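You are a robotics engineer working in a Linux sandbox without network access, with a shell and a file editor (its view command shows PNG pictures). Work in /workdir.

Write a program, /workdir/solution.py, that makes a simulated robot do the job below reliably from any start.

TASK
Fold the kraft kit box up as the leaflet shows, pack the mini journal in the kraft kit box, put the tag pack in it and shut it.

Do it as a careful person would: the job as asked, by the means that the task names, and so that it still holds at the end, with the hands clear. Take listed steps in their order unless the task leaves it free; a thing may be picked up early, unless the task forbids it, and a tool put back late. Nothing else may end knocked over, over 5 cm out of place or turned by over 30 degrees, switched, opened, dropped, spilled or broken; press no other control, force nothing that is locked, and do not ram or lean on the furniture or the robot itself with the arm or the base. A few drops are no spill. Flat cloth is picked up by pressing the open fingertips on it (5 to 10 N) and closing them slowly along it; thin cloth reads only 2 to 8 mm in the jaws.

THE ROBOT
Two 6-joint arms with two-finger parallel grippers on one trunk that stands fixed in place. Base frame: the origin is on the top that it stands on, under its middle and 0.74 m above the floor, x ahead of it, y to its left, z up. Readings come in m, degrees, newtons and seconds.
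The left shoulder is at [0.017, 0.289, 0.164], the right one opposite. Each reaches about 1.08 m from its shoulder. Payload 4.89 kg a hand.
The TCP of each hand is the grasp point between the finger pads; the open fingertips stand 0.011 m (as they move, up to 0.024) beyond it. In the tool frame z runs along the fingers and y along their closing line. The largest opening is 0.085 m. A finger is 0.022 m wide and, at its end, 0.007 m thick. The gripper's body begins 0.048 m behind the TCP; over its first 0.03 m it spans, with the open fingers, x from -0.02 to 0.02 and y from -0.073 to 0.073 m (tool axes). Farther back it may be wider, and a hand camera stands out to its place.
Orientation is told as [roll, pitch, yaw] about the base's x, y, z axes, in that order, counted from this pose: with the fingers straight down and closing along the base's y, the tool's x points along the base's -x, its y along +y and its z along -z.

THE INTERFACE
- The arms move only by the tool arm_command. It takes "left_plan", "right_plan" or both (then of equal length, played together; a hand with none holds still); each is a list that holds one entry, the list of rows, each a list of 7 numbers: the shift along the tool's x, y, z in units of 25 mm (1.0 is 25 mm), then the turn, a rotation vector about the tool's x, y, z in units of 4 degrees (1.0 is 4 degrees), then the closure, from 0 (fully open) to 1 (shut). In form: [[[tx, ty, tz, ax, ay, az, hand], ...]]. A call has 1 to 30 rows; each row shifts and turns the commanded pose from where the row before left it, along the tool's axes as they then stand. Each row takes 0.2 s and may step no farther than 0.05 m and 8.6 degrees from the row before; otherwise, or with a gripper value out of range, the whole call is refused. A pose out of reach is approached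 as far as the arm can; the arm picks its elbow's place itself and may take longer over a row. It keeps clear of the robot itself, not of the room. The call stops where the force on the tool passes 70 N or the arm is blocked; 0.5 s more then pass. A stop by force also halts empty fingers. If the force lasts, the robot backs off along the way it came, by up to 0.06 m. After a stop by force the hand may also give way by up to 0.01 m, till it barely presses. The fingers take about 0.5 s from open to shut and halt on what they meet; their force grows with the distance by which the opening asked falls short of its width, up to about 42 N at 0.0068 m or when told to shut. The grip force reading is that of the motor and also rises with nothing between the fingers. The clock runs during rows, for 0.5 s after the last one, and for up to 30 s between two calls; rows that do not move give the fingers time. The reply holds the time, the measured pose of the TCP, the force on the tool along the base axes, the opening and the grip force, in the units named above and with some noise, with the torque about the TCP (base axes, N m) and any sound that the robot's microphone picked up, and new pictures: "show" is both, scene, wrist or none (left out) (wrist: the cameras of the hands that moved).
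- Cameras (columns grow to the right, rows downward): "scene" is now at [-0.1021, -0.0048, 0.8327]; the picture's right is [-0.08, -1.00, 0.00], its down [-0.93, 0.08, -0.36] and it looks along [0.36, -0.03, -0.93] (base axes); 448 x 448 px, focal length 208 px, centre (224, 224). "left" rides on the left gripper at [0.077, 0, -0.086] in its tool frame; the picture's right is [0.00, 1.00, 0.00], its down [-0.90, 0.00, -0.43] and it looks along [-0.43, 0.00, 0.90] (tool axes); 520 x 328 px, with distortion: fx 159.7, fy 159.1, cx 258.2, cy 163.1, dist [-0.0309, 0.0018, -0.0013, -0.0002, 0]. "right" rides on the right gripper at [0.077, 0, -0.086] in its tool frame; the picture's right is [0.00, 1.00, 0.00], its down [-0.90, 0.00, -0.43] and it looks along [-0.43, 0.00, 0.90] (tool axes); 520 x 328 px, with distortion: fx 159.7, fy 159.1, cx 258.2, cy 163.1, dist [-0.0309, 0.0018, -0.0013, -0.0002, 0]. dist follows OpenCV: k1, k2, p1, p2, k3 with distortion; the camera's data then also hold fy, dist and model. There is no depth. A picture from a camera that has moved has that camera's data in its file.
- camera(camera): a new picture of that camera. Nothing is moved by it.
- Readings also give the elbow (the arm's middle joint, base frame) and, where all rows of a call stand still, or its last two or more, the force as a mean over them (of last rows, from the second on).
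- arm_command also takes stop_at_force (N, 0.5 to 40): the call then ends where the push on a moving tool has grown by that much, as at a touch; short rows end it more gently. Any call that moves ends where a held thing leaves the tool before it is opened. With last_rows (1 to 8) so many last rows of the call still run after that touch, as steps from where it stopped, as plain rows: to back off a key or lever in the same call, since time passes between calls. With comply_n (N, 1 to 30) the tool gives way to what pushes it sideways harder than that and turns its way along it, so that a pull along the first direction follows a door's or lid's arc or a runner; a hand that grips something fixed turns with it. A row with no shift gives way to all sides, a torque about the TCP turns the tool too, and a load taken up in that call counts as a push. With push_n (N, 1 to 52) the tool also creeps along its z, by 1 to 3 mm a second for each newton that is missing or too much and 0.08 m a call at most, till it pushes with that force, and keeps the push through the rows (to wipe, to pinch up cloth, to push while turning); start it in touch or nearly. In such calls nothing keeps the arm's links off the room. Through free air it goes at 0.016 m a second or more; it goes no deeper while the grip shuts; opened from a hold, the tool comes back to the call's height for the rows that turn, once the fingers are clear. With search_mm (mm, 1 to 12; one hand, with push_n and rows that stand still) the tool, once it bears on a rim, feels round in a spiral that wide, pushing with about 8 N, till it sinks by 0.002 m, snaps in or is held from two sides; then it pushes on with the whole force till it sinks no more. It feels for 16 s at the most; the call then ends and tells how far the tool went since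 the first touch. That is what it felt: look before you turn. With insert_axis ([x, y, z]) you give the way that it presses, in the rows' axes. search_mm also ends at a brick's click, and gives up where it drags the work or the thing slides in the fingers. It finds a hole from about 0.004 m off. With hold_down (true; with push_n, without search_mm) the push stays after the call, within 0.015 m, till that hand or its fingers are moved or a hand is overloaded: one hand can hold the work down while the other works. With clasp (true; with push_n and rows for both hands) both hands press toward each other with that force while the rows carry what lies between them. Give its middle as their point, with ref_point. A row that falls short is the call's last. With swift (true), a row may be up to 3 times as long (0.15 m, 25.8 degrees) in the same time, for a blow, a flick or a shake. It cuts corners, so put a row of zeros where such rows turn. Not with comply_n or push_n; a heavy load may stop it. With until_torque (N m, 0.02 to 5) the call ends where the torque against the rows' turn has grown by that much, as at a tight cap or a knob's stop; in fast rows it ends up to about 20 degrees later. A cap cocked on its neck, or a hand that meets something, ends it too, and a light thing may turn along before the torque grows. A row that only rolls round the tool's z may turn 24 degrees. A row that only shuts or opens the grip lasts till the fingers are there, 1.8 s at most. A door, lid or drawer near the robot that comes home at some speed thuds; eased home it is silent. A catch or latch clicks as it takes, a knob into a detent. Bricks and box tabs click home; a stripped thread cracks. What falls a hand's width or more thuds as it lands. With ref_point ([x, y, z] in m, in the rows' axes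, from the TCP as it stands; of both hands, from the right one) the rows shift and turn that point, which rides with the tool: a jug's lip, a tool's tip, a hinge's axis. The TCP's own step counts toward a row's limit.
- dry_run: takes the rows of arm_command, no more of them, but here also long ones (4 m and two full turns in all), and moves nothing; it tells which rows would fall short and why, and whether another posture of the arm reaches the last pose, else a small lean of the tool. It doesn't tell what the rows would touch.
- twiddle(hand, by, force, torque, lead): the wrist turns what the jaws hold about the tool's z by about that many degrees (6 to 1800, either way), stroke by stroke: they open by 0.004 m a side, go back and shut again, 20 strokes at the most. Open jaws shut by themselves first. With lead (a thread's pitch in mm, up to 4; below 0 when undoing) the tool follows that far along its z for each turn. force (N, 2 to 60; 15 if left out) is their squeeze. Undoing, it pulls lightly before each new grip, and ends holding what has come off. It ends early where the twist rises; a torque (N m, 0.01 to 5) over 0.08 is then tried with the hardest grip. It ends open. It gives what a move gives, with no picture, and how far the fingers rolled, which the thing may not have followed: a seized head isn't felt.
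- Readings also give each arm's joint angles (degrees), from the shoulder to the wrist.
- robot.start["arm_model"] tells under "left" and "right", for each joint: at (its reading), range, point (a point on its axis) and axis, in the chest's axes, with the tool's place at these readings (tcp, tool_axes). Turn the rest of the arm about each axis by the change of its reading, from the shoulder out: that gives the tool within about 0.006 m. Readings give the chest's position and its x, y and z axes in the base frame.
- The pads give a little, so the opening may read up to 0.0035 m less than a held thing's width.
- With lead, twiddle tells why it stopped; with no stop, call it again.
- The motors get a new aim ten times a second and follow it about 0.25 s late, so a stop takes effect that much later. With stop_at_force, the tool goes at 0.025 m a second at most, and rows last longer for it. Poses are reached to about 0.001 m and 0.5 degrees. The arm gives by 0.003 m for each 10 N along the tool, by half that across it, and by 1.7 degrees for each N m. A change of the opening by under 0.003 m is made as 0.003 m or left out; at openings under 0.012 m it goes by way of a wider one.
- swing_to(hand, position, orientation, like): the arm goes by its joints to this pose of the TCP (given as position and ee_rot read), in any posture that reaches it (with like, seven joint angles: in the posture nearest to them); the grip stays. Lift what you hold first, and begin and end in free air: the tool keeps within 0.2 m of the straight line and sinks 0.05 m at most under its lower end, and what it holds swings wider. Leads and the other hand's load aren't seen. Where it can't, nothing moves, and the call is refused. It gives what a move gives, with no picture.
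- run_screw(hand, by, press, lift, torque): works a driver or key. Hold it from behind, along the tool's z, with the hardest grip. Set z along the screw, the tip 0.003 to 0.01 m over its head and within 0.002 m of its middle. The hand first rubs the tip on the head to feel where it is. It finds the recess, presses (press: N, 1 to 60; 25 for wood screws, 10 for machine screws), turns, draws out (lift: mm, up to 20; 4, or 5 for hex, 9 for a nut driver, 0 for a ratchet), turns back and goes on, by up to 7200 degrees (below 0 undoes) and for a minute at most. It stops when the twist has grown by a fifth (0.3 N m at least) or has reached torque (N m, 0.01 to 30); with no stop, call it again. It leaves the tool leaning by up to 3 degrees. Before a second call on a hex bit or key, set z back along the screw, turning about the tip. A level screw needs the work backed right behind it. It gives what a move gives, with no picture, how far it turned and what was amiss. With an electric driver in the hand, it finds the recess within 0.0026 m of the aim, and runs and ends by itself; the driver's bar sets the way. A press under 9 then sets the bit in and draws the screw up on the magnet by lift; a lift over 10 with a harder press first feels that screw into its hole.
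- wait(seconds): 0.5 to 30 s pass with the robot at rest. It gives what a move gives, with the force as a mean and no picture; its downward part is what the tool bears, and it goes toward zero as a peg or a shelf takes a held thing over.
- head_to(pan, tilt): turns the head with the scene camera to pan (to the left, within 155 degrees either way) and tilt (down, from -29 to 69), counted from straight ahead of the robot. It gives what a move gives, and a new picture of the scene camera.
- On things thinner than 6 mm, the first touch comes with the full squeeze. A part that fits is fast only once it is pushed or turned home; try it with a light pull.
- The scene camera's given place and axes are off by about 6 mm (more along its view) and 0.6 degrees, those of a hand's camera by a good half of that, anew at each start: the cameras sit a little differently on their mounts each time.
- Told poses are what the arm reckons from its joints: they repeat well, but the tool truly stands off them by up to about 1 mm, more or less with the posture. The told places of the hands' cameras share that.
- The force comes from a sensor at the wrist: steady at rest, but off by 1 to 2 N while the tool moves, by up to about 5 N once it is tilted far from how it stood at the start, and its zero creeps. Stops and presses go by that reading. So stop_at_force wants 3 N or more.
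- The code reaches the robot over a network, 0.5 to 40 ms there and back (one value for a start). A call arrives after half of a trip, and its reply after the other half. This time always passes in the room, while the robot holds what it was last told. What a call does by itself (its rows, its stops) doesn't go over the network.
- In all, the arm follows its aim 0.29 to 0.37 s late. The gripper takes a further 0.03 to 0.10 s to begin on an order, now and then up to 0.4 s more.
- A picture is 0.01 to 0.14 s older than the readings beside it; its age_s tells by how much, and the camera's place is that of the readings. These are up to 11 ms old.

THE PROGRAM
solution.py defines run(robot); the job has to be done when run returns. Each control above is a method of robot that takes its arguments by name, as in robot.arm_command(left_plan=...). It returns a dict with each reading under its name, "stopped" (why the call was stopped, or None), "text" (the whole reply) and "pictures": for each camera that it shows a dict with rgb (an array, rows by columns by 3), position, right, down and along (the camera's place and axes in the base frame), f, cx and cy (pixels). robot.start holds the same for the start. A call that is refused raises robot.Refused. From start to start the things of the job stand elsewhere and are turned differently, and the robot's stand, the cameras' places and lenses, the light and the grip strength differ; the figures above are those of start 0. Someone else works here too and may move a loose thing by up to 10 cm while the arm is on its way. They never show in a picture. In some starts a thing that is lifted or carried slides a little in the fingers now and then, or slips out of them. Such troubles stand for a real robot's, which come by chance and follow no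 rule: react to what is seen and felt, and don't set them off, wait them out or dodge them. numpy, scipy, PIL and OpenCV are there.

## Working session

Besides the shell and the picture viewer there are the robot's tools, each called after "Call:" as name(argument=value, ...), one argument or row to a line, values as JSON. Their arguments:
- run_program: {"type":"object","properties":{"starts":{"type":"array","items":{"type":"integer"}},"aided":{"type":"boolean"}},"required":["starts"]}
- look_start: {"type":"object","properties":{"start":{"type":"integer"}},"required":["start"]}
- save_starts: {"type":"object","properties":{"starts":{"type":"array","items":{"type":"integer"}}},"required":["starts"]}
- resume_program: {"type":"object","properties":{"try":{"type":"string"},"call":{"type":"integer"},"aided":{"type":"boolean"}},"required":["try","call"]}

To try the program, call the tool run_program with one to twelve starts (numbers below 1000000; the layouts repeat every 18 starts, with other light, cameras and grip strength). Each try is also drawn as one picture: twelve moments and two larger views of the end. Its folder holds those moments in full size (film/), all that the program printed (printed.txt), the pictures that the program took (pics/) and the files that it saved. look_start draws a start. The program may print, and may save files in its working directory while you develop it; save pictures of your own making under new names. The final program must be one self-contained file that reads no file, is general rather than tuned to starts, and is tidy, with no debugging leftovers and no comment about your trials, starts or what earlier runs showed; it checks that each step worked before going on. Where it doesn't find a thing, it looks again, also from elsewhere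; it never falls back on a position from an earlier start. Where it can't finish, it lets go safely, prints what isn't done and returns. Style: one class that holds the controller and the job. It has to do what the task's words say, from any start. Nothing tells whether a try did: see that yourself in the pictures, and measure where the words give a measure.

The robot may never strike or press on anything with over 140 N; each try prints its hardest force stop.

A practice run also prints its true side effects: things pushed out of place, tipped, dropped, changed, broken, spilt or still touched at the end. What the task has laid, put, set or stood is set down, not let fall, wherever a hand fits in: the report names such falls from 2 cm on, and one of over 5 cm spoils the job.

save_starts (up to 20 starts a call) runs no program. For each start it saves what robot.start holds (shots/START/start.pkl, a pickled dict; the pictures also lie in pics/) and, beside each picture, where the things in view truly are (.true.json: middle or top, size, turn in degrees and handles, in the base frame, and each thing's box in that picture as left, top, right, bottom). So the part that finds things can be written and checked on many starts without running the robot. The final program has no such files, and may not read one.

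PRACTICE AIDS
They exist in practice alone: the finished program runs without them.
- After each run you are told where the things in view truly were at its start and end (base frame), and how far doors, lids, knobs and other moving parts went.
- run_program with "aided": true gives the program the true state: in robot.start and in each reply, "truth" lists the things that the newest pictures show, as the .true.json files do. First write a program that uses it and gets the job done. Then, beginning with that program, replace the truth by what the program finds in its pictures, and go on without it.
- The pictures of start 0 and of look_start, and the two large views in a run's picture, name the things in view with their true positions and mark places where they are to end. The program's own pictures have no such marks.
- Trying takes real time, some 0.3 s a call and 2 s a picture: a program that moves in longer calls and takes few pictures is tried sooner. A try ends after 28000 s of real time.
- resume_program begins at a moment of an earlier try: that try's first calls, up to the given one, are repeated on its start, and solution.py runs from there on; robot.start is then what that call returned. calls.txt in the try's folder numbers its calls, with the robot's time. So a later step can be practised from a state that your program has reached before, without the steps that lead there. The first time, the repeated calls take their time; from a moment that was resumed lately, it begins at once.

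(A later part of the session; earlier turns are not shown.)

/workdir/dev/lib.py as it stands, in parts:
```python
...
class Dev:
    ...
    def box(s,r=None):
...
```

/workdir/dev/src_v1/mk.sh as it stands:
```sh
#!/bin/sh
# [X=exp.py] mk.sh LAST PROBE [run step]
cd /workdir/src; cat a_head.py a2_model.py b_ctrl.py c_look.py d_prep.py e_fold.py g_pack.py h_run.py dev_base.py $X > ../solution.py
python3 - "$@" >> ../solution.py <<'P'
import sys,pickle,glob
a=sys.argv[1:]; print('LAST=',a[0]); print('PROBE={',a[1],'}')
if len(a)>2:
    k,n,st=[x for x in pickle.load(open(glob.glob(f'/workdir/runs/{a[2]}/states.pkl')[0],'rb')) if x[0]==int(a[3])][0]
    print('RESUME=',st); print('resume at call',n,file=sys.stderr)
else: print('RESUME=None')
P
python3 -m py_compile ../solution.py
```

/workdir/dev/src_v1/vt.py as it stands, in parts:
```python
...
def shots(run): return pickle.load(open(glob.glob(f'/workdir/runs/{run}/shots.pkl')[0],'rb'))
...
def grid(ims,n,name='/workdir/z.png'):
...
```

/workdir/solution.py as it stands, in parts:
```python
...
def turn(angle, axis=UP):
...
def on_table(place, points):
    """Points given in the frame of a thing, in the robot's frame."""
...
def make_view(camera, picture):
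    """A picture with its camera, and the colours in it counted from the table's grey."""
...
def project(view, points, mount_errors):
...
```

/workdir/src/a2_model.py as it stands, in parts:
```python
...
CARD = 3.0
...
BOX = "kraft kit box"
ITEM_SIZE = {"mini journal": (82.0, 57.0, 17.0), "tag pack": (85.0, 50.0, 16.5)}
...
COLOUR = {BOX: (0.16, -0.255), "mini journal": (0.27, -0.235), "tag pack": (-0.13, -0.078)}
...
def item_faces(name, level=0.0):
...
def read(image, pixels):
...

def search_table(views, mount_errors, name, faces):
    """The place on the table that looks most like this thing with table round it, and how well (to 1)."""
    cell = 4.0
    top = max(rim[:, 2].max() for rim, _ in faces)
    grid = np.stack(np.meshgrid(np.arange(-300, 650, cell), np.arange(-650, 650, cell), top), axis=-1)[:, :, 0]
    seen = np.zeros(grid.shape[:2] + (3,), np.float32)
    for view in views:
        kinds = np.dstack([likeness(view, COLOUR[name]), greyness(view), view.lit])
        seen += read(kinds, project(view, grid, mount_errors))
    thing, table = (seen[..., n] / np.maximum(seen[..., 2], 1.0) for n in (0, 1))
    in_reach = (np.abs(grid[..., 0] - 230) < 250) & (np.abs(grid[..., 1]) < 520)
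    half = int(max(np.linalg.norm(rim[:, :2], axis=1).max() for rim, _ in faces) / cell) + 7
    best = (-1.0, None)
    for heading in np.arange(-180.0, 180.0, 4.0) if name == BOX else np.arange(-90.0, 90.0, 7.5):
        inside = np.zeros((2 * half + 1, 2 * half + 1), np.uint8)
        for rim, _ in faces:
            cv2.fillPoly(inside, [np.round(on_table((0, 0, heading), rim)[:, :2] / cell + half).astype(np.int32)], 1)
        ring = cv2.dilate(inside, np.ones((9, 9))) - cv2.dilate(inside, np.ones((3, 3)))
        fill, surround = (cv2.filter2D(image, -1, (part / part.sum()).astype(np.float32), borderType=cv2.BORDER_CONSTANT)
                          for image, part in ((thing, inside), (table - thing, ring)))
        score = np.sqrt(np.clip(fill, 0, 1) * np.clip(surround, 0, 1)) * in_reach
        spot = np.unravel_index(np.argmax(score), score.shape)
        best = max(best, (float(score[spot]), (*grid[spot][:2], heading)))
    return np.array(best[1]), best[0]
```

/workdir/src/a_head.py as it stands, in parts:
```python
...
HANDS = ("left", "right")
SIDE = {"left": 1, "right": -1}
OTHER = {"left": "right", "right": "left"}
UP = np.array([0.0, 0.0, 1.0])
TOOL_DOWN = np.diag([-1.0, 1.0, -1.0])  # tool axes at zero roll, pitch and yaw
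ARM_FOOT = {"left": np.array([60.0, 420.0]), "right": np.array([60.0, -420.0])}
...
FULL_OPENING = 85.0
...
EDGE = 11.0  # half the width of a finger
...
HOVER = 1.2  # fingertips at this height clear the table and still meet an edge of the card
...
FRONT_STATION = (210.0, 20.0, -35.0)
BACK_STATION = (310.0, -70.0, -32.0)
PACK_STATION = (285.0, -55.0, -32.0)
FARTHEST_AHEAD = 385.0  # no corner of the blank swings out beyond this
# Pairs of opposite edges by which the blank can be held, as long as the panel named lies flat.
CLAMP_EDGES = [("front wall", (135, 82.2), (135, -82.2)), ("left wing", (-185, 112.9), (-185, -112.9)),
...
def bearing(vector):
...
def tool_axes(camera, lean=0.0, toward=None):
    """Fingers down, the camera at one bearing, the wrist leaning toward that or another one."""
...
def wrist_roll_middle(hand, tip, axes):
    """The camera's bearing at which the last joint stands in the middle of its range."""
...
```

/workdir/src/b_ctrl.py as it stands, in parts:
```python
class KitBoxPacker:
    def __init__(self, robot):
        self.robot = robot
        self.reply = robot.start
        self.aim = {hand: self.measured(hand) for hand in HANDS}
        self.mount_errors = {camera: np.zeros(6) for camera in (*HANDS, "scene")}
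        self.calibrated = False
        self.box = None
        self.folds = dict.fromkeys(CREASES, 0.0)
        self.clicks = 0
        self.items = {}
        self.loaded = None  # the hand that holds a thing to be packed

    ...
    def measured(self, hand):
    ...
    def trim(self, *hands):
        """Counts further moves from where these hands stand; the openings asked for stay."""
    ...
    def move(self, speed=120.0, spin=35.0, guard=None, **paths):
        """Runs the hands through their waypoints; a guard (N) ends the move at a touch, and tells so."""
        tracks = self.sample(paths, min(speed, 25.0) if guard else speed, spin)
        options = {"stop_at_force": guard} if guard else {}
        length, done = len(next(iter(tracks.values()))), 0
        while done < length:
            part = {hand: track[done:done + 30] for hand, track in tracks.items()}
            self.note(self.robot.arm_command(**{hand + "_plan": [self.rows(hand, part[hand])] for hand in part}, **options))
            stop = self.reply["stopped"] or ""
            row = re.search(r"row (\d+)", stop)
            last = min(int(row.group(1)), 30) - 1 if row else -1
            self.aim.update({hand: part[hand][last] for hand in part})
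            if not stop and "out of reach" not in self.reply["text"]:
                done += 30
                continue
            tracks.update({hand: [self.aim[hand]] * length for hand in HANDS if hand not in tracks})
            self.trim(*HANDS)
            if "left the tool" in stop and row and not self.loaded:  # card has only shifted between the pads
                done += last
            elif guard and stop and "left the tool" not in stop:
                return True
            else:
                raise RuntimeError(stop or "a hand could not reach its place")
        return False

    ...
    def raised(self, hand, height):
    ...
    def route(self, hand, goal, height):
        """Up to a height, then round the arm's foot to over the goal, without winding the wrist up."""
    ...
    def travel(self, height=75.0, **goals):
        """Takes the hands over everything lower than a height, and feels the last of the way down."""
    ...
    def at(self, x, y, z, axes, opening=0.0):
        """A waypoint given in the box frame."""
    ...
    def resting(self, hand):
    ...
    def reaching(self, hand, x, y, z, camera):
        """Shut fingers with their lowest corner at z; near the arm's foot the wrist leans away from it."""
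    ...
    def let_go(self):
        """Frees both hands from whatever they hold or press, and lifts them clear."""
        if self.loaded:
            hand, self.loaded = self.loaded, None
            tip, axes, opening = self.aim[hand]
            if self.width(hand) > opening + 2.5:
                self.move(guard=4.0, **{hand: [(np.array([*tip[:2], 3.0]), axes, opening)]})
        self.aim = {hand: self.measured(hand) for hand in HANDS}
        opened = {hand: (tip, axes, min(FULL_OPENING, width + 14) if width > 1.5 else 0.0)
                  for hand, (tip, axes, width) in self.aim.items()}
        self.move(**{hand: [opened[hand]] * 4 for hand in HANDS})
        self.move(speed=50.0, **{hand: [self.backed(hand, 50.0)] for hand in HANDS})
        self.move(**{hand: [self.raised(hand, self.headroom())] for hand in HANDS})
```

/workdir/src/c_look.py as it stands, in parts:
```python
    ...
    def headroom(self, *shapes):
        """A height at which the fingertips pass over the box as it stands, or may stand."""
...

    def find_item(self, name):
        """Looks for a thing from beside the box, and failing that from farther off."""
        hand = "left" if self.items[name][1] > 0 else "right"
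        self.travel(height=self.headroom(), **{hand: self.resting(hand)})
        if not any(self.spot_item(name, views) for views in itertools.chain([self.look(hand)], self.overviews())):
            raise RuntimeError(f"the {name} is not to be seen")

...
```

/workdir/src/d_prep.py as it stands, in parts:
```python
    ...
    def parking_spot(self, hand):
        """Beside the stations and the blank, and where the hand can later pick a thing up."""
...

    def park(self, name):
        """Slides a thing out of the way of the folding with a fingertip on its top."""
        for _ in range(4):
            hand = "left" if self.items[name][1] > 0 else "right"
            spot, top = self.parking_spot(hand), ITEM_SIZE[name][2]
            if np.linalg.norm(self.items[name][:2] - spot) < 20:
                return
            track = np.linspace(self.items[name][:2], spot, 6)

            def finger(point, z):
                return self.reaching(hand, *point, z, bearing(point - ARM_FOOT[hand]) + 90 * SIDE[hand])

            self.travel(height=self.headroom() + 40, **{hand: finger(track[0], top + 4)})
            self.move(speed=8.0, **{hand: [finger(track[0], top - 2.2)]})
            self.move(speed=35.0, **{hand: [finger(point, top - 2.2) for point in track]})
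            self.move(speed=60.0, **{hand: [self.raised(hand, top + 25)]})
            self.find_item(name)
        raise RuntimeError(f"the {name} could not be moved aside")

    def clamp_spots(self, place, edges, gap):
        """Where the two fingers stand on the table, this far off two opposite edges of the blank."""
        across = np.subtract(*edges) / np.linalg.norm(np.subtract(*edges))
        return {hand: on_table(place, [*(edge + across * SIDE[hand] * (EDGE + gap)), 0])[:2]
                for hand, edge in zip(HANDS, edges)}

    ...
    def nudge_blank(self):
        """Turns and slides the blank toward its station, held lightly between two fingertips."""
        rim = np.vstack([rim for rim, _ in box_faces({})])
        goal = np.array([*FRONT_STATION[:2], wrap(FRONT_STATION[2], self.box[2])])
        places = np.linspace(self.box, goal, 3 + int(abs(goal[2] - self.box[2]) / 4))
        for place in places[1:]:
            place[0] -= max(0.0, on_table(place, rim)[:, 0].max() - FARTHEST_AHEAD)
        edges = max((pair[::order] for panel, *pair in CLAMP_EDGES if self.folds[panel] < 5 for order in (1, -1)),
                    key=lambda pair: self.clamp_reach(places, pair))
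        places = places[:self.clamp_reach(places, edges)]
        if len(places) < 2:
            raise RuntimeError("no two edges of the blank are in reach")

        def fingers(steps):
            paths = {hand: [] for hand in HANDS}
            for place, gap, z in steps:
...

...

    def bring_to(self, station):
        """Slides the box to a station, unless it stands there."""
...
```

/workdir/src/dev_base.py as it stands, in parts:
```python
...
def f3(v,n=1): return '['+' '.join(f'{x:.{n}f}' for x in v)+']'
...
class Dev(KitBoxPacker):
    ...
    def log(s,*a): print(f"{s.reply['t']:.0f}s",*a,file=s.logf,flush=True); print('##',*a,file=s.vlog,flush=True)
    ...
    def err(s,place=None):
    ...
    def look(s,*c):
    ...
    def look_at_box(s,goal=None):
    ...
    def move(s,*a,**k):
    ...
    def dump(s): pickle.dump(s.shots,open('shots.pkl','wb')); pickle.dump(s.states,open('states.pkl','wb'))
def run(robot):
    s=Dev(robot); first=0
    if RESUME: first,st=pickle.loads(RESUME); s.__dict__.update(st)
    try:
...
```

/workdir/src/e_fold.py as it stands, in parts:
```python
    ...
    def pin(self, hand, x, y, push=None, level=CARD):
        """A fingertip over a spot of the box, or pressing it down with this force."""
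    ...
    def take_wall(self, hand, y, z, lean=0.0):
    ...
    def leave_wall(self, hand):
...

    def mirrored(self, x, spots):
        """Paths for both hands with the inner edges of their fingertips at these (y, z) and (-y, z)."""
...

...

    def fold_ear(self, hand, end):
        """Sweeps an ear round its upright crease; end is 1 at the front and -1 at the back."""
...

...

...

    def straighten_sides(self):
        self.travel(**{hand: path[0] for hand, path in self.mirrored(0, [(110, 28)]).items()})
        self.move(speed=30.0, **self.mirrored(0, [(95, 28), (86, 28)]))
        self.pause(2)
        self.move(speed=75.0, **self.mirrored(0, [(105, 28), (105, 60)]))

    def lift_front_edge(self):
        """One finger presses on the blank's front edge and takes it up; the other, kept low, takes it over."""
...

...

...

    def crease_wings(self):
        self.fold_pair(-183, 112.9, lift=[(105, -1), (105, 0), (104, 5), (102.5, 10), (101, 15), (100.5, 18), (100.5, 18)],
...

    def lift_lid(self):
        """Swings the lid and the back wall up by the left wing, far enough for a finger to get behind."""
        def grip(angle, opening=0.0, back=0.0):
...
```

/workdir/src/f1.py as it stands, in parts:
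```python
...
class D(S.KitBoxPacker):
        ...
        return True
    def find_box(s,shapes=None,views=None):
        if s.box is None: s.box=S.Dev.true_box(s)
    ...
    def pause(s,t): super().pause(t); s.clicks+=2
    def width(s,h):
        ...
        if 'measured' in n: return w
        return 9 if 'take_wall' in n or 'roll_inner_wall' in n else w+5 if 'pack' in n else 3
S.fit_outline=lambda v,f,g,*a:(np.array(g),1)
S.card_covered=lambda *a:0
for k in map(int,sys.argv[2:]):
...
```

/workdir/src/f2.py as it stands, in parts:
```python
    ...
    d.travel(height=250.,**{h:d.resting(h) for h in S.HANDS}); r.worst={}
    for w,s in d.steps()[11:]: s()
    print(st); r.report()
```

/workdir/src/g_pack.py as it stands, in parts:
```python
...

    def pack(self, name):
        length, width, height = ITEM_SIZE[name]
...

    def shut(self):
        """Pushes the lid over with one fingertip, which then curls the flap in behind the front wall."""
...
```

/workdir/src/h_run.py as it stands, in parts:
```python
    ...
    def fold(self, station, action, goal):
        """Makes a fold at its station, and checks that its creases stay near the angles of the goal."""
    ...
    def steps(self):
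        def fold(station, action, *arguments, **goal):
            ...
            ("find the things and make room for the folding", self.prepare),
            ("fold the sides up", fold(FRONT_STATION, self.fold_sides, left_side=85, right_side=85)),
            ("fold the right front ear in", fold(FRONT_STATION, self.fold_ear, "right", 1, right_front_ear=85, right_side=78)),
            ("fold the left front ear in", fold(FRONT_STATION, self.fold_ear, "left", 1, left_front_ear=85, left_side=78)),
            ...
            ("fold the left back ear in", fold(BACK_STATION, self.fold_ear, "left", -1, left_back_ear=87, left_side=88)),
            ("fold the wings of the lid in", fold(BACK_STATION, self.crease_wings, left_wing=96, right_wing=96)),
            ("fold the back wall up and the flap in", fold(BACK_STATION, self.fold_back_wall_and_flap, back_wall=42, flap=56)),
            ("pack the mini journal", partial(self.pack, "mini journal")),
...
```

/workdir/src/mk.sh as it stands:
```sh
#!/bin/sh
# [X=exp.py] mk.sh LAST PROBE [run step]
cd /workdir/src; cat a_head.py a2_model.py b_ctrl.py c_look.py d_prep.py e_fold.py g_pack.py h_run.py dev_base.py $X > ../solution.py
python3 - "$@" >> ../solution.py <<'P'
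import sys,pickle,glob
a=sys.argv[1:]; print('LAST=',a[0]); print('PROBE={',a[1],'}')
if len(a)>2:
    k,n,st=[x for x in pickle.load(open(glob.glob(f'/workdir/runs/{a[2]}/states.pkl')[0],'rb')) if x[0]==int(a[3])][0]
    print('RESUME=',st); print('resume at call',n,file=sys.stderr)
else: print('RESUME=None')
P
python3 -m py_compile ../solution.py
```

```bash
cd /workdir/src && python3 - <<'P'
s=open('e_fold.py').read()
old=s[s.index("    def mirrored"):s.index("    def fold_ear")]
new='''    def beside(self, hand, x, spots):
        """A path on the hand's own side of the box, by the (y, z) of the inner edge of its fingertips."""
        return [self.at(x, SIDE[hand] * (y + EDGE), z, tool_axes(90 * SIDE[hand])) for y, z in spots]

    def fold_over(self, hand, x, edge, over, away):
        """Presses on a flat panel's edge, takes it up and bends it over; the other hand holds the card down."""
        holder, spot = OTHER[hand], (x, -44 * SIDE[hand])
        self.travel(**{holder: self.pin(holder, *spot), hand: self.beside(hand, x, [(edge + 9, 5)])[0]})
        self.move(speed=15.0, **{holder: [self.pin(holder, *spot, push=42)]})
        self.trim(hand)
        self.move(speed=12.0, **{hand: self.beside(hand, x, [(edge + 9, HOVER), (edge + 2, HOVER), (edge + 1, -0.3),
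                                                             (edge - 4.5, -0.3), (edge - 5, 4), (edge - 7, 10)])})
        self.move(speed=27.0, **{hand: self.beside(hand, x, over)})
        self.pause(5.5)
        self.move(speed=50.0, **{hand: self.beside(hand, x, away)})
        self.move(speed=60.0, **{holder: [self.raised(holder, 65)]})

    def fold_side(self, hand):
        self.fold_over(hand, 0, 125.5, over=[(115.5, 18), (110, 25), (100, 26), (88, 25), (66, 22), (62, 17)],
                       away=[(88, 28), (100, 30), (105, 60)])

'''
s=s.replace(old,new)
old=s[s.index("    def straighten_sides"):s.index("    def lift_front_edge")]
new='''    def straighten_sides(self):
        self.travel(**{hand: self.beside(hand, 0, [(110, 28)])[0] for hand in HANDS})
        self.move(speed=30.0, **{hand: self.beside(hand, 0, [(95, 28), (86, 28)]) for hand in HANDS})
        self.pause(2)
        self.move(speed=75.0, **{hand: self.beside(hand, 0, [(105, 28), (105, 60)]) for hand in HANDS})

'''
s=s.replace(old,new)
old=s[s.index("    def crease_wings"):s.index("    def lift_lid")]
new='''    def fold_wing(self, hand):
        self.fold_over(hand, -183, 112.9, over=[(102.5, 16), (97, 21), (91, 21), (82, 20), (66, 18), (58, 16), (51, 11)],
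                       away=[(58, 17), (68, 22), (82, 24), (97, 24), (102, 60)])

'''
s=s.replace(old,new)
open('e_fold.py','w').write(s)
s=open('h_run.py').read()
s=s.replace('''            ("fold the sides up", fold(FRONT_STATION, self.fold_sides, left_side=85, right_side=85)),
''','''            ("fold the right side up", fold(FRONT_STATION, self.fold_side, "right", right_side=85)),
            ("fold the left side up", fold(FRONT_STATION, self.fold_side, "left", left_side=85)),
''').replace('''            ("fold the wings of the lid in", fold(BACK_STATION, self.crease_wings, left_wing=96, right_wing=96)),
''','''            ("fold the lid's right wing in", fold(BACK_STATION, self.fold_wing, "right", right_wing=96)),
            ("fold the lid's left wing in", fold(BACK_STATION, self.fold_wing, "left", left_wing=96)),
''')
open('h_run.py','w').write(s)
P
sh mk.sh 15 "'fold_over':'SW'"; python3 f1.py 15 2; sed -i 's/d.steps()\[11:\]/d.steps()[13:]/' f2.py
```

```text
2
   nudge [210.  20. -35.]
   look_at_box foot=6(r)
   slide_box.leave_wall foot=6(r)
   shut mast=-26(rw1) arms=11(w3/w1)
  t=568
```

```bash
cd /workdir/src && python3 - <<'P'
from vt import *
S=shots('046_start2')
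ims=[]
for s in S:
    if s['step'] in(11,12,13) and s['tag']=='look_at_box': ims+=[p['rgb'] for c,p in s['pics']]
grid(ims,2)
P
awk '/\[11\] call/{f=1} /\[13\] call/{f=0} f' ../runs/046_start2/moves.txt | cut -c1-230
```

```text
## [11] call 152 pack the mini journal
find_item.travel 471s |R [143.8 -171.2 158.7] e[-0.3 -0.4 -1.3]
##   mini journal [301 -271 -76] err [-0 1 0]
pack.travel 475s |L [-147.4 294.6 159.4]
pack.travel 482s |R [129.7 -174.8 55.3] w81.6
pack.descend 485s |R [129.8 -174.7 3.2] w81.6
pack.grip 486s |R [129.7 -174.8 2.8] w61.6
pack.grip 488s |R [129.8 -174.9 4.1] w57.1
pack 491s |R [-5.8 -33.0 54.3] e[-0.8 0.0 1.3] F[1 -1 -2] w57.1
pack 494s |R [-4.4 -33.2 12.7] w57.1
pack 495s |R [-4.6 -32.9 4.9] w57.1
pack.grip 497s |R [-4.4 -32.8 3.7] w65.3
pack 498s |R [-4.6 -33.5 74.4] w65.3
look_at_box.travel 503s |L [0.1 104.7 169.8] |R [0.7 -105.8 169.8]
##  look 0.78 moved [-0 0 -0] err[-2.3 0.2 -0.1] 
## [12] call 169 put the tag pack in
find_item.travel 507s |L [-147.9 295.1 159.9]
##   tag pack [306 276 62] err [-0 -0 -1]
pack.travel 511s |R [145.0 -172.0 159.2] e[0.5 -1.3 -0.8]
pack.travel 518s |L [-155.5 290.6 55.7] w79.2
pack.descend 520s |L [-155.5 291.5 2.2] w79.2
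pack.grip 522s |L [-155.3 291.6 2.3] w54.4
pack.grip 523s |L [-155.2 291.6 3.7] w49.9
pack 528s |L [-4.1 38.6 53.7] e[0.9 0.6 0.7] w49.9
pack 531s |L [-5.0 38.2 12.8] w49.9
pack 532s |L [-4.5 38.1 4.7] w49.9
pack.grip 534s |L [-4.6 38.2 4.4] w58.0
pack 535s |L [-4.9 38.2 74.7] w58.0
look_at_box.travel 540s |L [0.0 104.7 170.0] |R [0.0 -105.6 169.4]
##  look 0.77 moved [0 -0 -0] err[-2.0 0.2 -0.2] 
```

View /workdir/z.png

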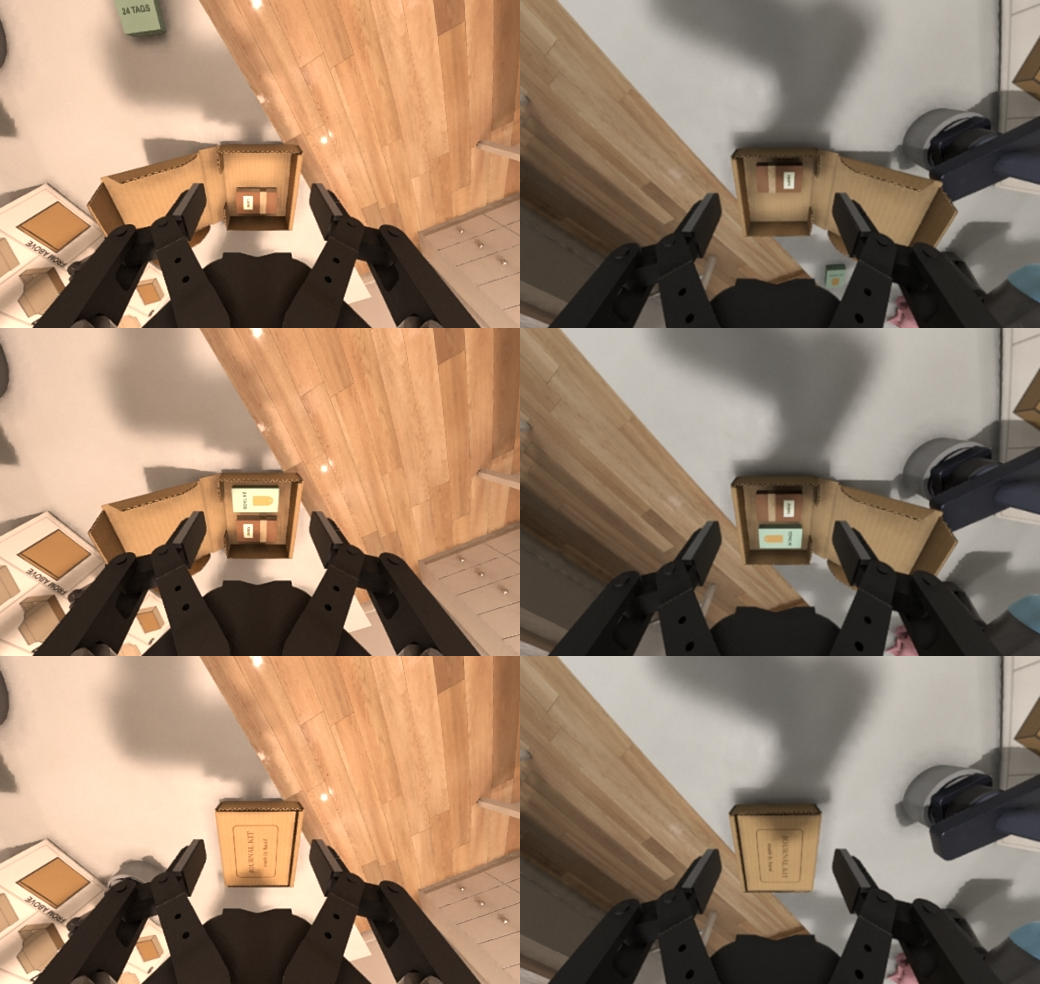

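```bash
cd /workdir/src && cat > v9.py <<'P'
from vt import *
import solution as M
ims=[]
for s in shots(sys.argv[1]):
    if s['step'] in eval(sys.argv[2]) and s['tag']=='look_at_box':
        for c,p in s['pics']:
            v=M.make_view(c,p); g=np.stack(np.meshgrid(np.arange(-80,80,.8),np.arange(100,-100,-.8),20.),-1)[:,:,0]
            px=M.project(v,M.on_table(s['box'],g),s['mount']); ch=M.read(v.chroma,px); rgb=M.read(v.rgb,px)
            ims+=[np.clip(rgb,0,255).astype(np.uint8),np.clip(np.dstack([(ch[...,0]-.16)*800+128,0*ch[...,0]+128,(ch[...,1]+.255)*800+128]),0,255).astype(np.uint8)]
            f=lambda x,y:np.round([*ch[int((100-y)/.8)-4:int((100-y)/.8)+4,int((x+80)/.8)-4:int((x+80)/.8)+4].mean((0,1)),rgb[int((100-y)/.8),int((x+80)/.8),1]/100],2)
            print(c,'journal',f(28,-33),f(-38,-50),'seat2',f(-30,55),f(25,55),'floor',f(48,0))
grid(ims,4)
P
python3 v9.py 046_start2 "(11,12)"
```

```text
left journal [ 0.29 -0.24  1.34] [ 0.31 -0.27  1.03] seat2 [ 0.16 -0.25  1.88] [ 0.16 -0.27  1.87] floor [ 0.18 -0.27  1.48]
right journal [ 0.29 -0.23  1.  ] [ 0.31 -0.27  0.77] seat2 [ 0.18 -0.27  1.19] [ 0.17 -0.26  1.16] floor [ 0.17 -0.26  1.11]
left journal [ 0.29 -0.24  1.3 ] [ 0.31 -0.26  0.96] seat2 [-0.15 -0.06  2.56] [-0.16 -0.05  2.58] floor [ 0.18 -0.26  1.41]
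right journal [ 0.29 -0.23  1.02] [ 0.31 -0.26  0.74] seat2 [-0.13 -0.07  2.08] [-0.12 -0.08  2.09] floor [ 0.18 -0.25  1.03]
```

View /workdir/z.png

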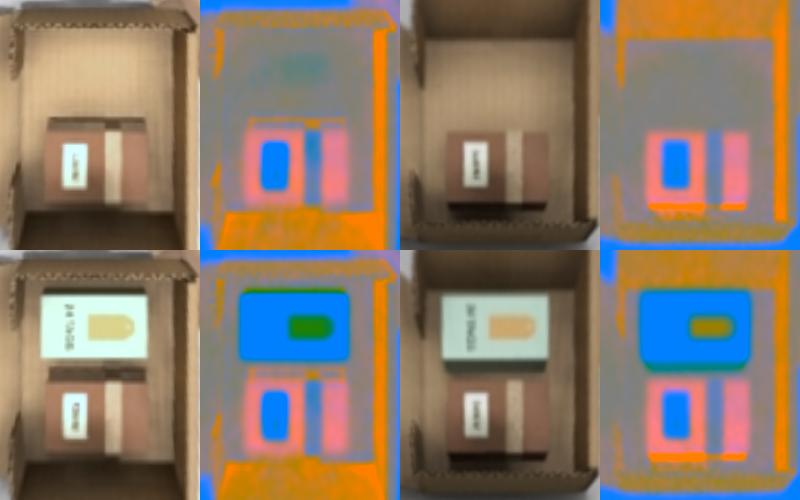

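```bash
cd /workdir/src && python3 - <<'P'
s=open('a2_model.py').read()
old=s[s.index("def search_table"):]
new='''def best_match(thing, ground, cell, faces, headings, allowed=True):
    """The cell and heading at which a map shows these faces with ground round them, and how well (to 1)."""
    half = int(max(np.linalg.norm(rim[:, :2], axis=1).max() for rim, _ in faces) / cell) + 7
    best = (-1.0, None, None)
    for heading in headings:
        inside = np.zeros((2 * half + 1, 2 * half + 1), np.uint8)
        for rim, _ in faces:
            cv2.fillPoly(inside, [np.round(on_table((0, 0, heading), rim)[:, :2] / cell + half).astype(np.int32)], 1)
        ring = cv2.dilate(inside, np.ones((9, 9))) - cv2.dilate(inside, np.ones((3, 3)))
        fill, surround = (cv2.filter2D(image, -1, (part / part.sum()).astype(np.float32), borderType=cv2.BORDER_CONSTANT)
                          for image, part in ((thing, inside), (ground - thing, ring)))
        score = np.sqrt(np.clip(fill, 0, 1) * np.clip(surround, 0, 1)) * allowed
        spot = np.unravel_index(np.argmax(score), score.shape)
        best = max(best, (float(score[spot]), spot, heading))
    return best


def mapped(views, mount_errors, points, *kinds):
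    """For each kind of pixel, how much the views show of it at these points."""
    seen = sum(read(np.dstack([view.lit, *(kind(view) for kind in kinds)]), project(view, points, mount_errors))
               for view in views)
    return np.moveaxis(seen[..., 1:] / np.maximum(seen[..., :1], 1.0), -1, 0)


def search_table(views, mount_errors, name, faces):
    """The place on the table that looks most like this thing, and how well."""
    top = max(rim[:, 2].max() for rim, _ in faces)
    grid = np.stack(np.meshgrid(np.arange(-300, 650, 4.0), np.arange(-650, 650, 4.0), top), axis=-1)[:, :, 0]
    thing, table = mapped(views, mount_errors, grid, partial(likeness, colour=COLOUR[name]), greyness)
    in_reach = (np.abs(grid[..., 0] - 230) < 250) & (np.abs(grid[..., 1]) < 520)
    headings = np.arange(-180.0, 180.0, 4.0) if name == BOX else np.arange(-90.0, 90.0, 7.5)
    score, spot, heading = best_match(thing, table, 4.0, faces, headings, in_reach)
    return np.array([*grid[spot][:2], heading]), score


def search_box(views, mount_errors, name, box, level):
    """The place in the box frame that looks most like this thing at this level, and how well."""
    grid = np.stack(np.meshgrid(np.arange(-130, 130, 1.5), np.arange(-150, 150, 1.5), level + ITEM_SIZE[name][2]), axis=-1)[:, :, 0]
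    thing, card = mapped(views, mount_errors, on_table(box, grid),
                         *(partial(likeness, colour=COLOUR[kind]) for kind in (name, BOX)))
    thing = np.clip(thing - card, 0, 1)
    inside = (np.abs(grid[..., 0]) < 70) & (np.abs(grid[..., 1]) < 88)
    score, spot, heading = best_match(thing, 1 - thing, 1.5, item_faces(name), np.arange(-90.0, 90.0, 3.0), inside)
    return np.array([*grid[spot][:2], heading]), score


'''
s=s.replace(old,new)
open('a2_model.py','w').write(s)
P
sh mk.sh 15 ""; cat > v10.py <<'P'
from vt import *
import solution as M,time
for s in shots(sys.argv[1]):
    if s['step'] in eval(sys.argv[2]) and s['tag']=='look_at_box':
        V=[M.make_view(c,p) for c,p in s['pics']]
        for n in M.ITEM_SIZE:
            t=time.time(); p,sc=M.search_box(V,s['mount'],n,s['box'],3.); T=s['truth'][n]
            print(s['step'],n,p,round(sc,2),np.round(M.turn(-s['box'][2])@(np.array(T['centre'])*1000-[*s['box'][:2],0]),1),round((T['yaw']-s['box'][2])%180-90,1),round(time.time()-t,2))
P
python3 v10.py 046_start2 "(10,11,12)"
```

```text
10 mini journal [ 69.5  43.5 -27. ] 0.02 [ 128.6 -175.5    9. ] -44.0 0.31
10 tag pack [ 69.5 -70.5  18. ] 0.09 [-157.6  291.8    8. ] -85.0 0.29
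11 mini journal [ -2.5 -34.5   0. ] 0.7 [ -2.5 -32.6  12. ] 0.1 0.28
11 tag pack [ 69.5 -87.  -18. ] 0.17 [-155.9  291.4    8. ] -84.9 0.31
12 mini journal [ -2.5 -33.    0. ] 0.7 [ -2.6 -33.9  12. ] 0.1 0.28
12 tag pack [-4. 39.  0.] 0.82 [-4.1 38.3 11. ] 0.1 0.27
```

```bash
cd /workdir/src && python3 - <<'P'
s=open('g_pack.py').read()
old=s[s.index("    def pack(self"):s.index("    def shut(self")]
new='''    def carry_in(self, name):
        """Picks a thing up by its long sides and sets it down on its seat in the box."""
        _, width, _ = ITEM_SIZE[name]
        self.find_item(name)
        if np.linalg.norm(self.items[name][:2] - self.parking_spot(self.nearer_hand(name))) > 45:
            self.park(name)
        hand, place = self.nearer_hand(name), self.items[name]
        self.travel(height=self.headroom(), **{OTHER[hand]: self.resting(OTHER[hand])})
        middle = wrist_roll_middle(hand, np.array([*place[:2], 0]), TOOL_DOWN)
        axes = tool_axes(middle + (place[2] - middle + 90) % 180 - 90)
        self.travel(**{hand: (np.array([*place[:2], 3.0]), axes, FULL_OPENING - 5)})
        self.grip(hand, width + 4)
        squeeze = width - 6
        if abs(self.grip(hand, squeeze) - width + 1) > 3:
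            raise RuntimeError(f"the {name} is not between the fingers")

        self.loaded = hand
        seat = np.array(ITEM_SEAT[name])
        self.move(speed=90.0, **{hand: self.route(hand, self.at(*seat, 53, tool_axes(180), squeeze), 53)})
        held, score = search_box(self.look(hand), self.mount_errors, name, self.box, 50.0)
        if self.width(hand) < width - 4:
            raise RuntimeError(f"the {name} has slipped out of the fingers")
        if score > 0.45:  # it may sit off the middle of the fingers
            seat[0] += np.clip(seat[0] - held[0], -30, 30)
        self.move(speed=40.0, **{hand: [self.at(*seat, 53, tool_axes(180), squeeze)]})
        self.trim(hand)
        if self.move(guard=4.0, **{hand: [self.at(*seat, 14, tool_axes(180), squeeze)]}) and self.aim[hand][0][2] > 30:
            raise RuntimeError(f"the {name} has met the rim of the box")
        self.move(speed=8.0, guard=4.0, **{hand: [self.at(*seat, 4, tool_axes(180), squeeze)]})
        self.loaded = None
        self.grip(hand, width + 8)
        self.move(speed=80.0, **{hand: [self.raised(hand, 75)]})

    def slide_to_seat(self, name, place):
        """Slides a thing within the box with a fingertip on its top."""
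        hand = "left" if ITEM_SEAT[name][1] > 0 else "right"
        self.take_wall(OTHER[hand], -60 * SIDE[hand], 27, 30)
        self.drag(hand, CARD + ITEM_SIZE[name][2], [
            self.at(x, y, 0, tool_axes(90 * SIDE[hand] + heading)) for x, y, heading in np.linspace(place, (*ITEM_SEAT[name], 0), 4)])
        self.leave_wall(OTHER[hand])

    def pack(self, name):
        """Brings a thing into the box, till it is seen to lie clear of where the wings and the flap go."""
        for _ in range(4):
            place, score = search_box(self.look_at_box(), self.mount_errors, name, self.box, CARD)
            extent = np.abs(on_table(place, item_faces(name)[0][0])).max(axis=0)
            if score > 0.45 and extent[0] < 56 and extent[1] < 75 and abs(place[1] - ITEM_SEAT[name][1]) < 7:
                return
            self.bring_to(PACK_STATION)
            if score > 0.45:
                self.slide_to_seat(name, place)
            else:
                self.carry_in(name)
        raise RuntimeError(f"the {name} does not lie in its place")

'''
s=s.replace(old,new)
open('g_pack.py','w').write(s)

s=open('d_prep.py').read()
old=s[s.index("    def park(self"):s.index("    def clamp_spots")]
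new='''    def drag(self, hand, top, path):
        """Presses a fingertip on a thing of this height, and draws it along a path that is given on the table."""
        path = [(tip + (top - 2.2) * UP, axes, opening) for tip, axes, opening in path]
        self.travel(height=self.headroom() + 40, **{hand: (path[0][0] + 40 * UP, *path[0][1:])})
        self.trim(hand)
        if not self.move(guard=5.0, **{hand: [(path[0][0] + 6 * UP, *path[0][1:])]}):  # else it lies aslant
            self.move(speed=8.0, **{hand: path[:1]})
        self.move(speed=35.0, **{hand: path[1:]})
        self.move(speed=60.0, **{hand: [self.raised(hand, 70)]})

    def park(self, name):
        """Slides a thing out of the way of the folding."""
        for _ in range(4):
            hand = self.nearer_hand(name)
            spot = self.parking_spot(hand)
            if np.linalg.norm(self.items[name][:2] - spot) < 20:
                return
            self.drag(hand, ITEM_SIZE[name][2], [self.reaching(hand, *point, 0, bearing(point - ARM_FOOT[hand]) + 90 * SIDE[hand])
                                                 for point in np.linspace(self.items[name][:2], spot, 6)])
            self.find_item(name)
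        raise RuntimeError(f"the {name} could not be moved aside")

'''
s=s.replace(old,new)
s=s.replace("""for panel, *pair in CLAMP_EDGES if self.folds[panel] < 5 for order in (1, -1)),""","""for panel, angle, *pair in CLAMP_EDGES if abs(self.folds[panel] - angle) < 15
                     for order in (1, -1)),""")
open('d_prep.py','w').write(s)

s=open('c_look.py').read()
s=s.replace('''    def find_item(self, name):
        """Looks for a thing from beside the box, and failing that from farther off."""
        hand = "left" if self.items[name][1] > 0 else "right"
''','''    def nearer_hand(self, name):
        return "left" if self.items[name][1] > 0 else "right"

    def find_item(self, name):
        """Looks for a thing from beside the box, and failing that from farther off."""
        hand = self.nearer_hand(name)
''')
open('c_look.py','w').write(s)

s=open('a_head.py').read()
old=s[s.index("# Pairs of opposite edges"):s.index("def cos")]
new='''# Pairs of opposite edges by which the blank can be held, while the panel named stands at this angle.
CLAMP_EDGES = [("front wall", 0, (135, 82.2), (135, -82.2)), ("left wing", 0, (-185, 112.9), (-185, -112.9)),
               ("left side", 0, (0, 125.5), (0, -125.5)), ("left side", 0, (116.2, 102), (-112, 102)),
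               ("right side", 0, (116.2, -102), (-112, -102)), ("left side", 82, (0, 88), (0, -88))]

ITEM_SEAT = {"mini journal": (-3.0, -33.0), "tag pack": (-3.0, 38.0)}


'''
s=s.replace(old,new)
open('a_head.py','w').write(s)
s=open('dev_base.py').read()
s=s.replace("def run(robot):","""_sb=search_box
def search_box(views,m,name,box,level):
    p,sc=_sb(views,m,name,box,level); s=DEV[0]; t=s.now.get(name)
    if sc>.25 or level>10: s.log(f'  inbox@{level:.0f}',f3(p,0),f'{sc:.2f}',t and 'true'+f3([*(turn(-box[2])@(np.array(t['centre'])*1000-[*box[:2],0])),(t['yaw']-box[2])%180-90],0))
    return p,sc
DEV=[]
def run(robot):""").replace("s=Dev(robot); first=0","s=Dev(robot); DEV.append(s); first=0")
open('dev_base.py','w').write(s)
s=open('f1.py').read()
s=s.replace("S.card_covered=","N=[0]\ndef sb(v,m,n,b,l): N[0]+=l<10; return np.array([*S.ITEM_SEAT[n],0])+(0,20*(N[0]%3==2),0),float(N[0]%3!=1)\nS.search_box=sb\nS.card_covered=").replace("return 9 if","return 9.5 if").replace("if 'pack' in n","if 'carry_in' in n")
open('f1.py','w').write(s)
P
sh mk.sh 15 "'fold_over':'SW'"; python3 f1.py 15 2 13
```

```text
2
   nudge [210.  20. -35.]
   look_at_box foot=6(r)
   take_wall.descend foot=-39(r) elbow=1(r)
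   slide_box.leave_wall foot=6(r)
   pack.look_at_box foot=-49(r)
   slide_to_seat.take_wall foot=-42(r) elbow=1(r)
   slide_to_seat.leave_wall foot=-49(r) elbow=1(r)
   shut mast=-26(rw1) arms=11(w3/w1)
  t=616
13
   nudge [170. -14. 236.]
   nudge [210.  20. 325.]
   look_at_box foot=6(r)
   take_wall.descend foot=-39(r) elbow=1(r)
   slide_box.leave_wall foot=6(r)
   pack.look_at_box foot=-49(r)
   slide_to_seat.take_wall foot=-42(r) elbow=1(r)
   slide_to_seat.leave_wall foot=-49(r) elbow=1(r)
   shut mast=-26(rw1) arms=11(w3/w1)
  t=659
```

```bash
cd /workdir/src && python3 - <<'P'
s=open('g_pack.py').read()
s=s.replace("-60 * SIDE[hand], 27, 30)","-50 * SIDE[hand], 24, 15)")
s=s.replace('''        self.loaded = hand
''','''        self.load = (hand, self.aim[hand])
''').replace("self.loaded = None","self.load = None")
open('g_pack.py','w').write(s)
s=open('b_ctrl.py').read()
s=s.replace("self.loaded = None  # the hand that holds a thing to be packed","self.load = None  # the hand that carries a thing, and where it picked it up")
s=s.replace("not self.loaded:","not self.load:")
old=s[s.index("        if self.loaded:"):s.index("        self.aim = {hand: self.measured(hand) for hand in HANDS}\n        opened")]
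new='''        if self.load:
            (hand, source), self.load = self.load, None
            if self.width(hand) > source[2] + 2.5:
                self.move(speed=90.0, **{hand: self.route(hand, source, 53)})
                self.move(guard=4.0, **{hand: [source]})
'''
s=s.replace(old,new).replace('"""Frees both hands from whatever they hold or press, and lifts them clear."""','"""Puts back what is being carried, frees both hands and lifts them clear."""')
open('b_ctrl.py','w').write(s)
P
sh mk.sh 15 "'fold_over':'SW'"; python3 f1.py 15 2; cat > ../lg.sh <<'P'
#!/bin/sh
# lg.sh RUN : compact logs
for d in /workdir/runs/$1*; do echo "== $(basename $d)"; python3 - $d/log.txt <<'Q'
import sys,re
out=''
for l in open(sys.argv[1]):
    l=re.sub(r'^\d+s ','',l.strip()).strip()
    m=re.match(r'\[(\d+)\] call (\d+)',l)
    if m: out+=f' [{m[1]}]'; continue
    m=re.match(r'look ?([\d.]*)(.*)moved \[(.*?)\] ?(?:err\[(.*?)\])?(.*)',l)
    if m:
        mv=[float(x) for x in m[3].split()]; er=[float(x) for x in (m[4] or '0').split()]
        out+=(f' {m[1] or "?"}' if float(m[1] or 0)<.62 else '')+(f' mv[{m[3]}]' if max(map(abs,mv))>3 else '')+(f' err[{m[4]}]' if max(map(abs,er))>2.4 else '')+(m[5] if m[4] else m[2].rstrip()); continue
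    m=re.match(r'(mini journal|tag pack) (\[.*?\]|False)(?: err \[(.*)\])?',l)
    if m:
        e=[abs(float(x)) for x in (m[3] or '0').split()]
        out+=f' {m[1][:3]}{m[2]}'+(f'err[{m[3]}]' if max(e)>4 else ''); continue
    if l.startswith('calib'): out+=' cal'+l[l.find('err'):][3:] if 'err' in l else ' cal'; continue
    if l.startswith('!!') and 'click' in l and 'stopped' not in l: out+=' click%d'%l.count('click'); continue
    if l.startswith('find_box'): out+=' fb'+l[8:]; continue
    out+=('\n  '+l[:260]+'\n ' if l.startswith(('!!','FAIL','DONE','GAVE')) else ' '+l)
print(out.rstrip())
Q
done
P
chmod +x ../lg.sh; ../lg.sh 046
```

```text
2
   nudge [210.  20. -35.]
   look_at_box foot=6(r)
   slide_box.leave_wall foot=6(r)
   shut mast=-26(rw1) arms=11(w3/w1)
  t=613
== 046_start2
 [5] S+86 S-82 E+84 E-84 F52 T57 I15 e+-9 [6] click2 S+88 S-88 F89 T82 I97 [7] e-86 [8] e+88 [9] W+97 W-96 [10] T77 I102 B41 W+90 P56 [11] min[301 -271 -76] [12] tag[306 276 62] [13] err[2.7 -0.0 -0.2] B87 L94 P86
  DONE S+89 S-89 E+89 E-90 F90 T75 I103 e+90 e-90 B87 L94 W+91 W-95 P86
```

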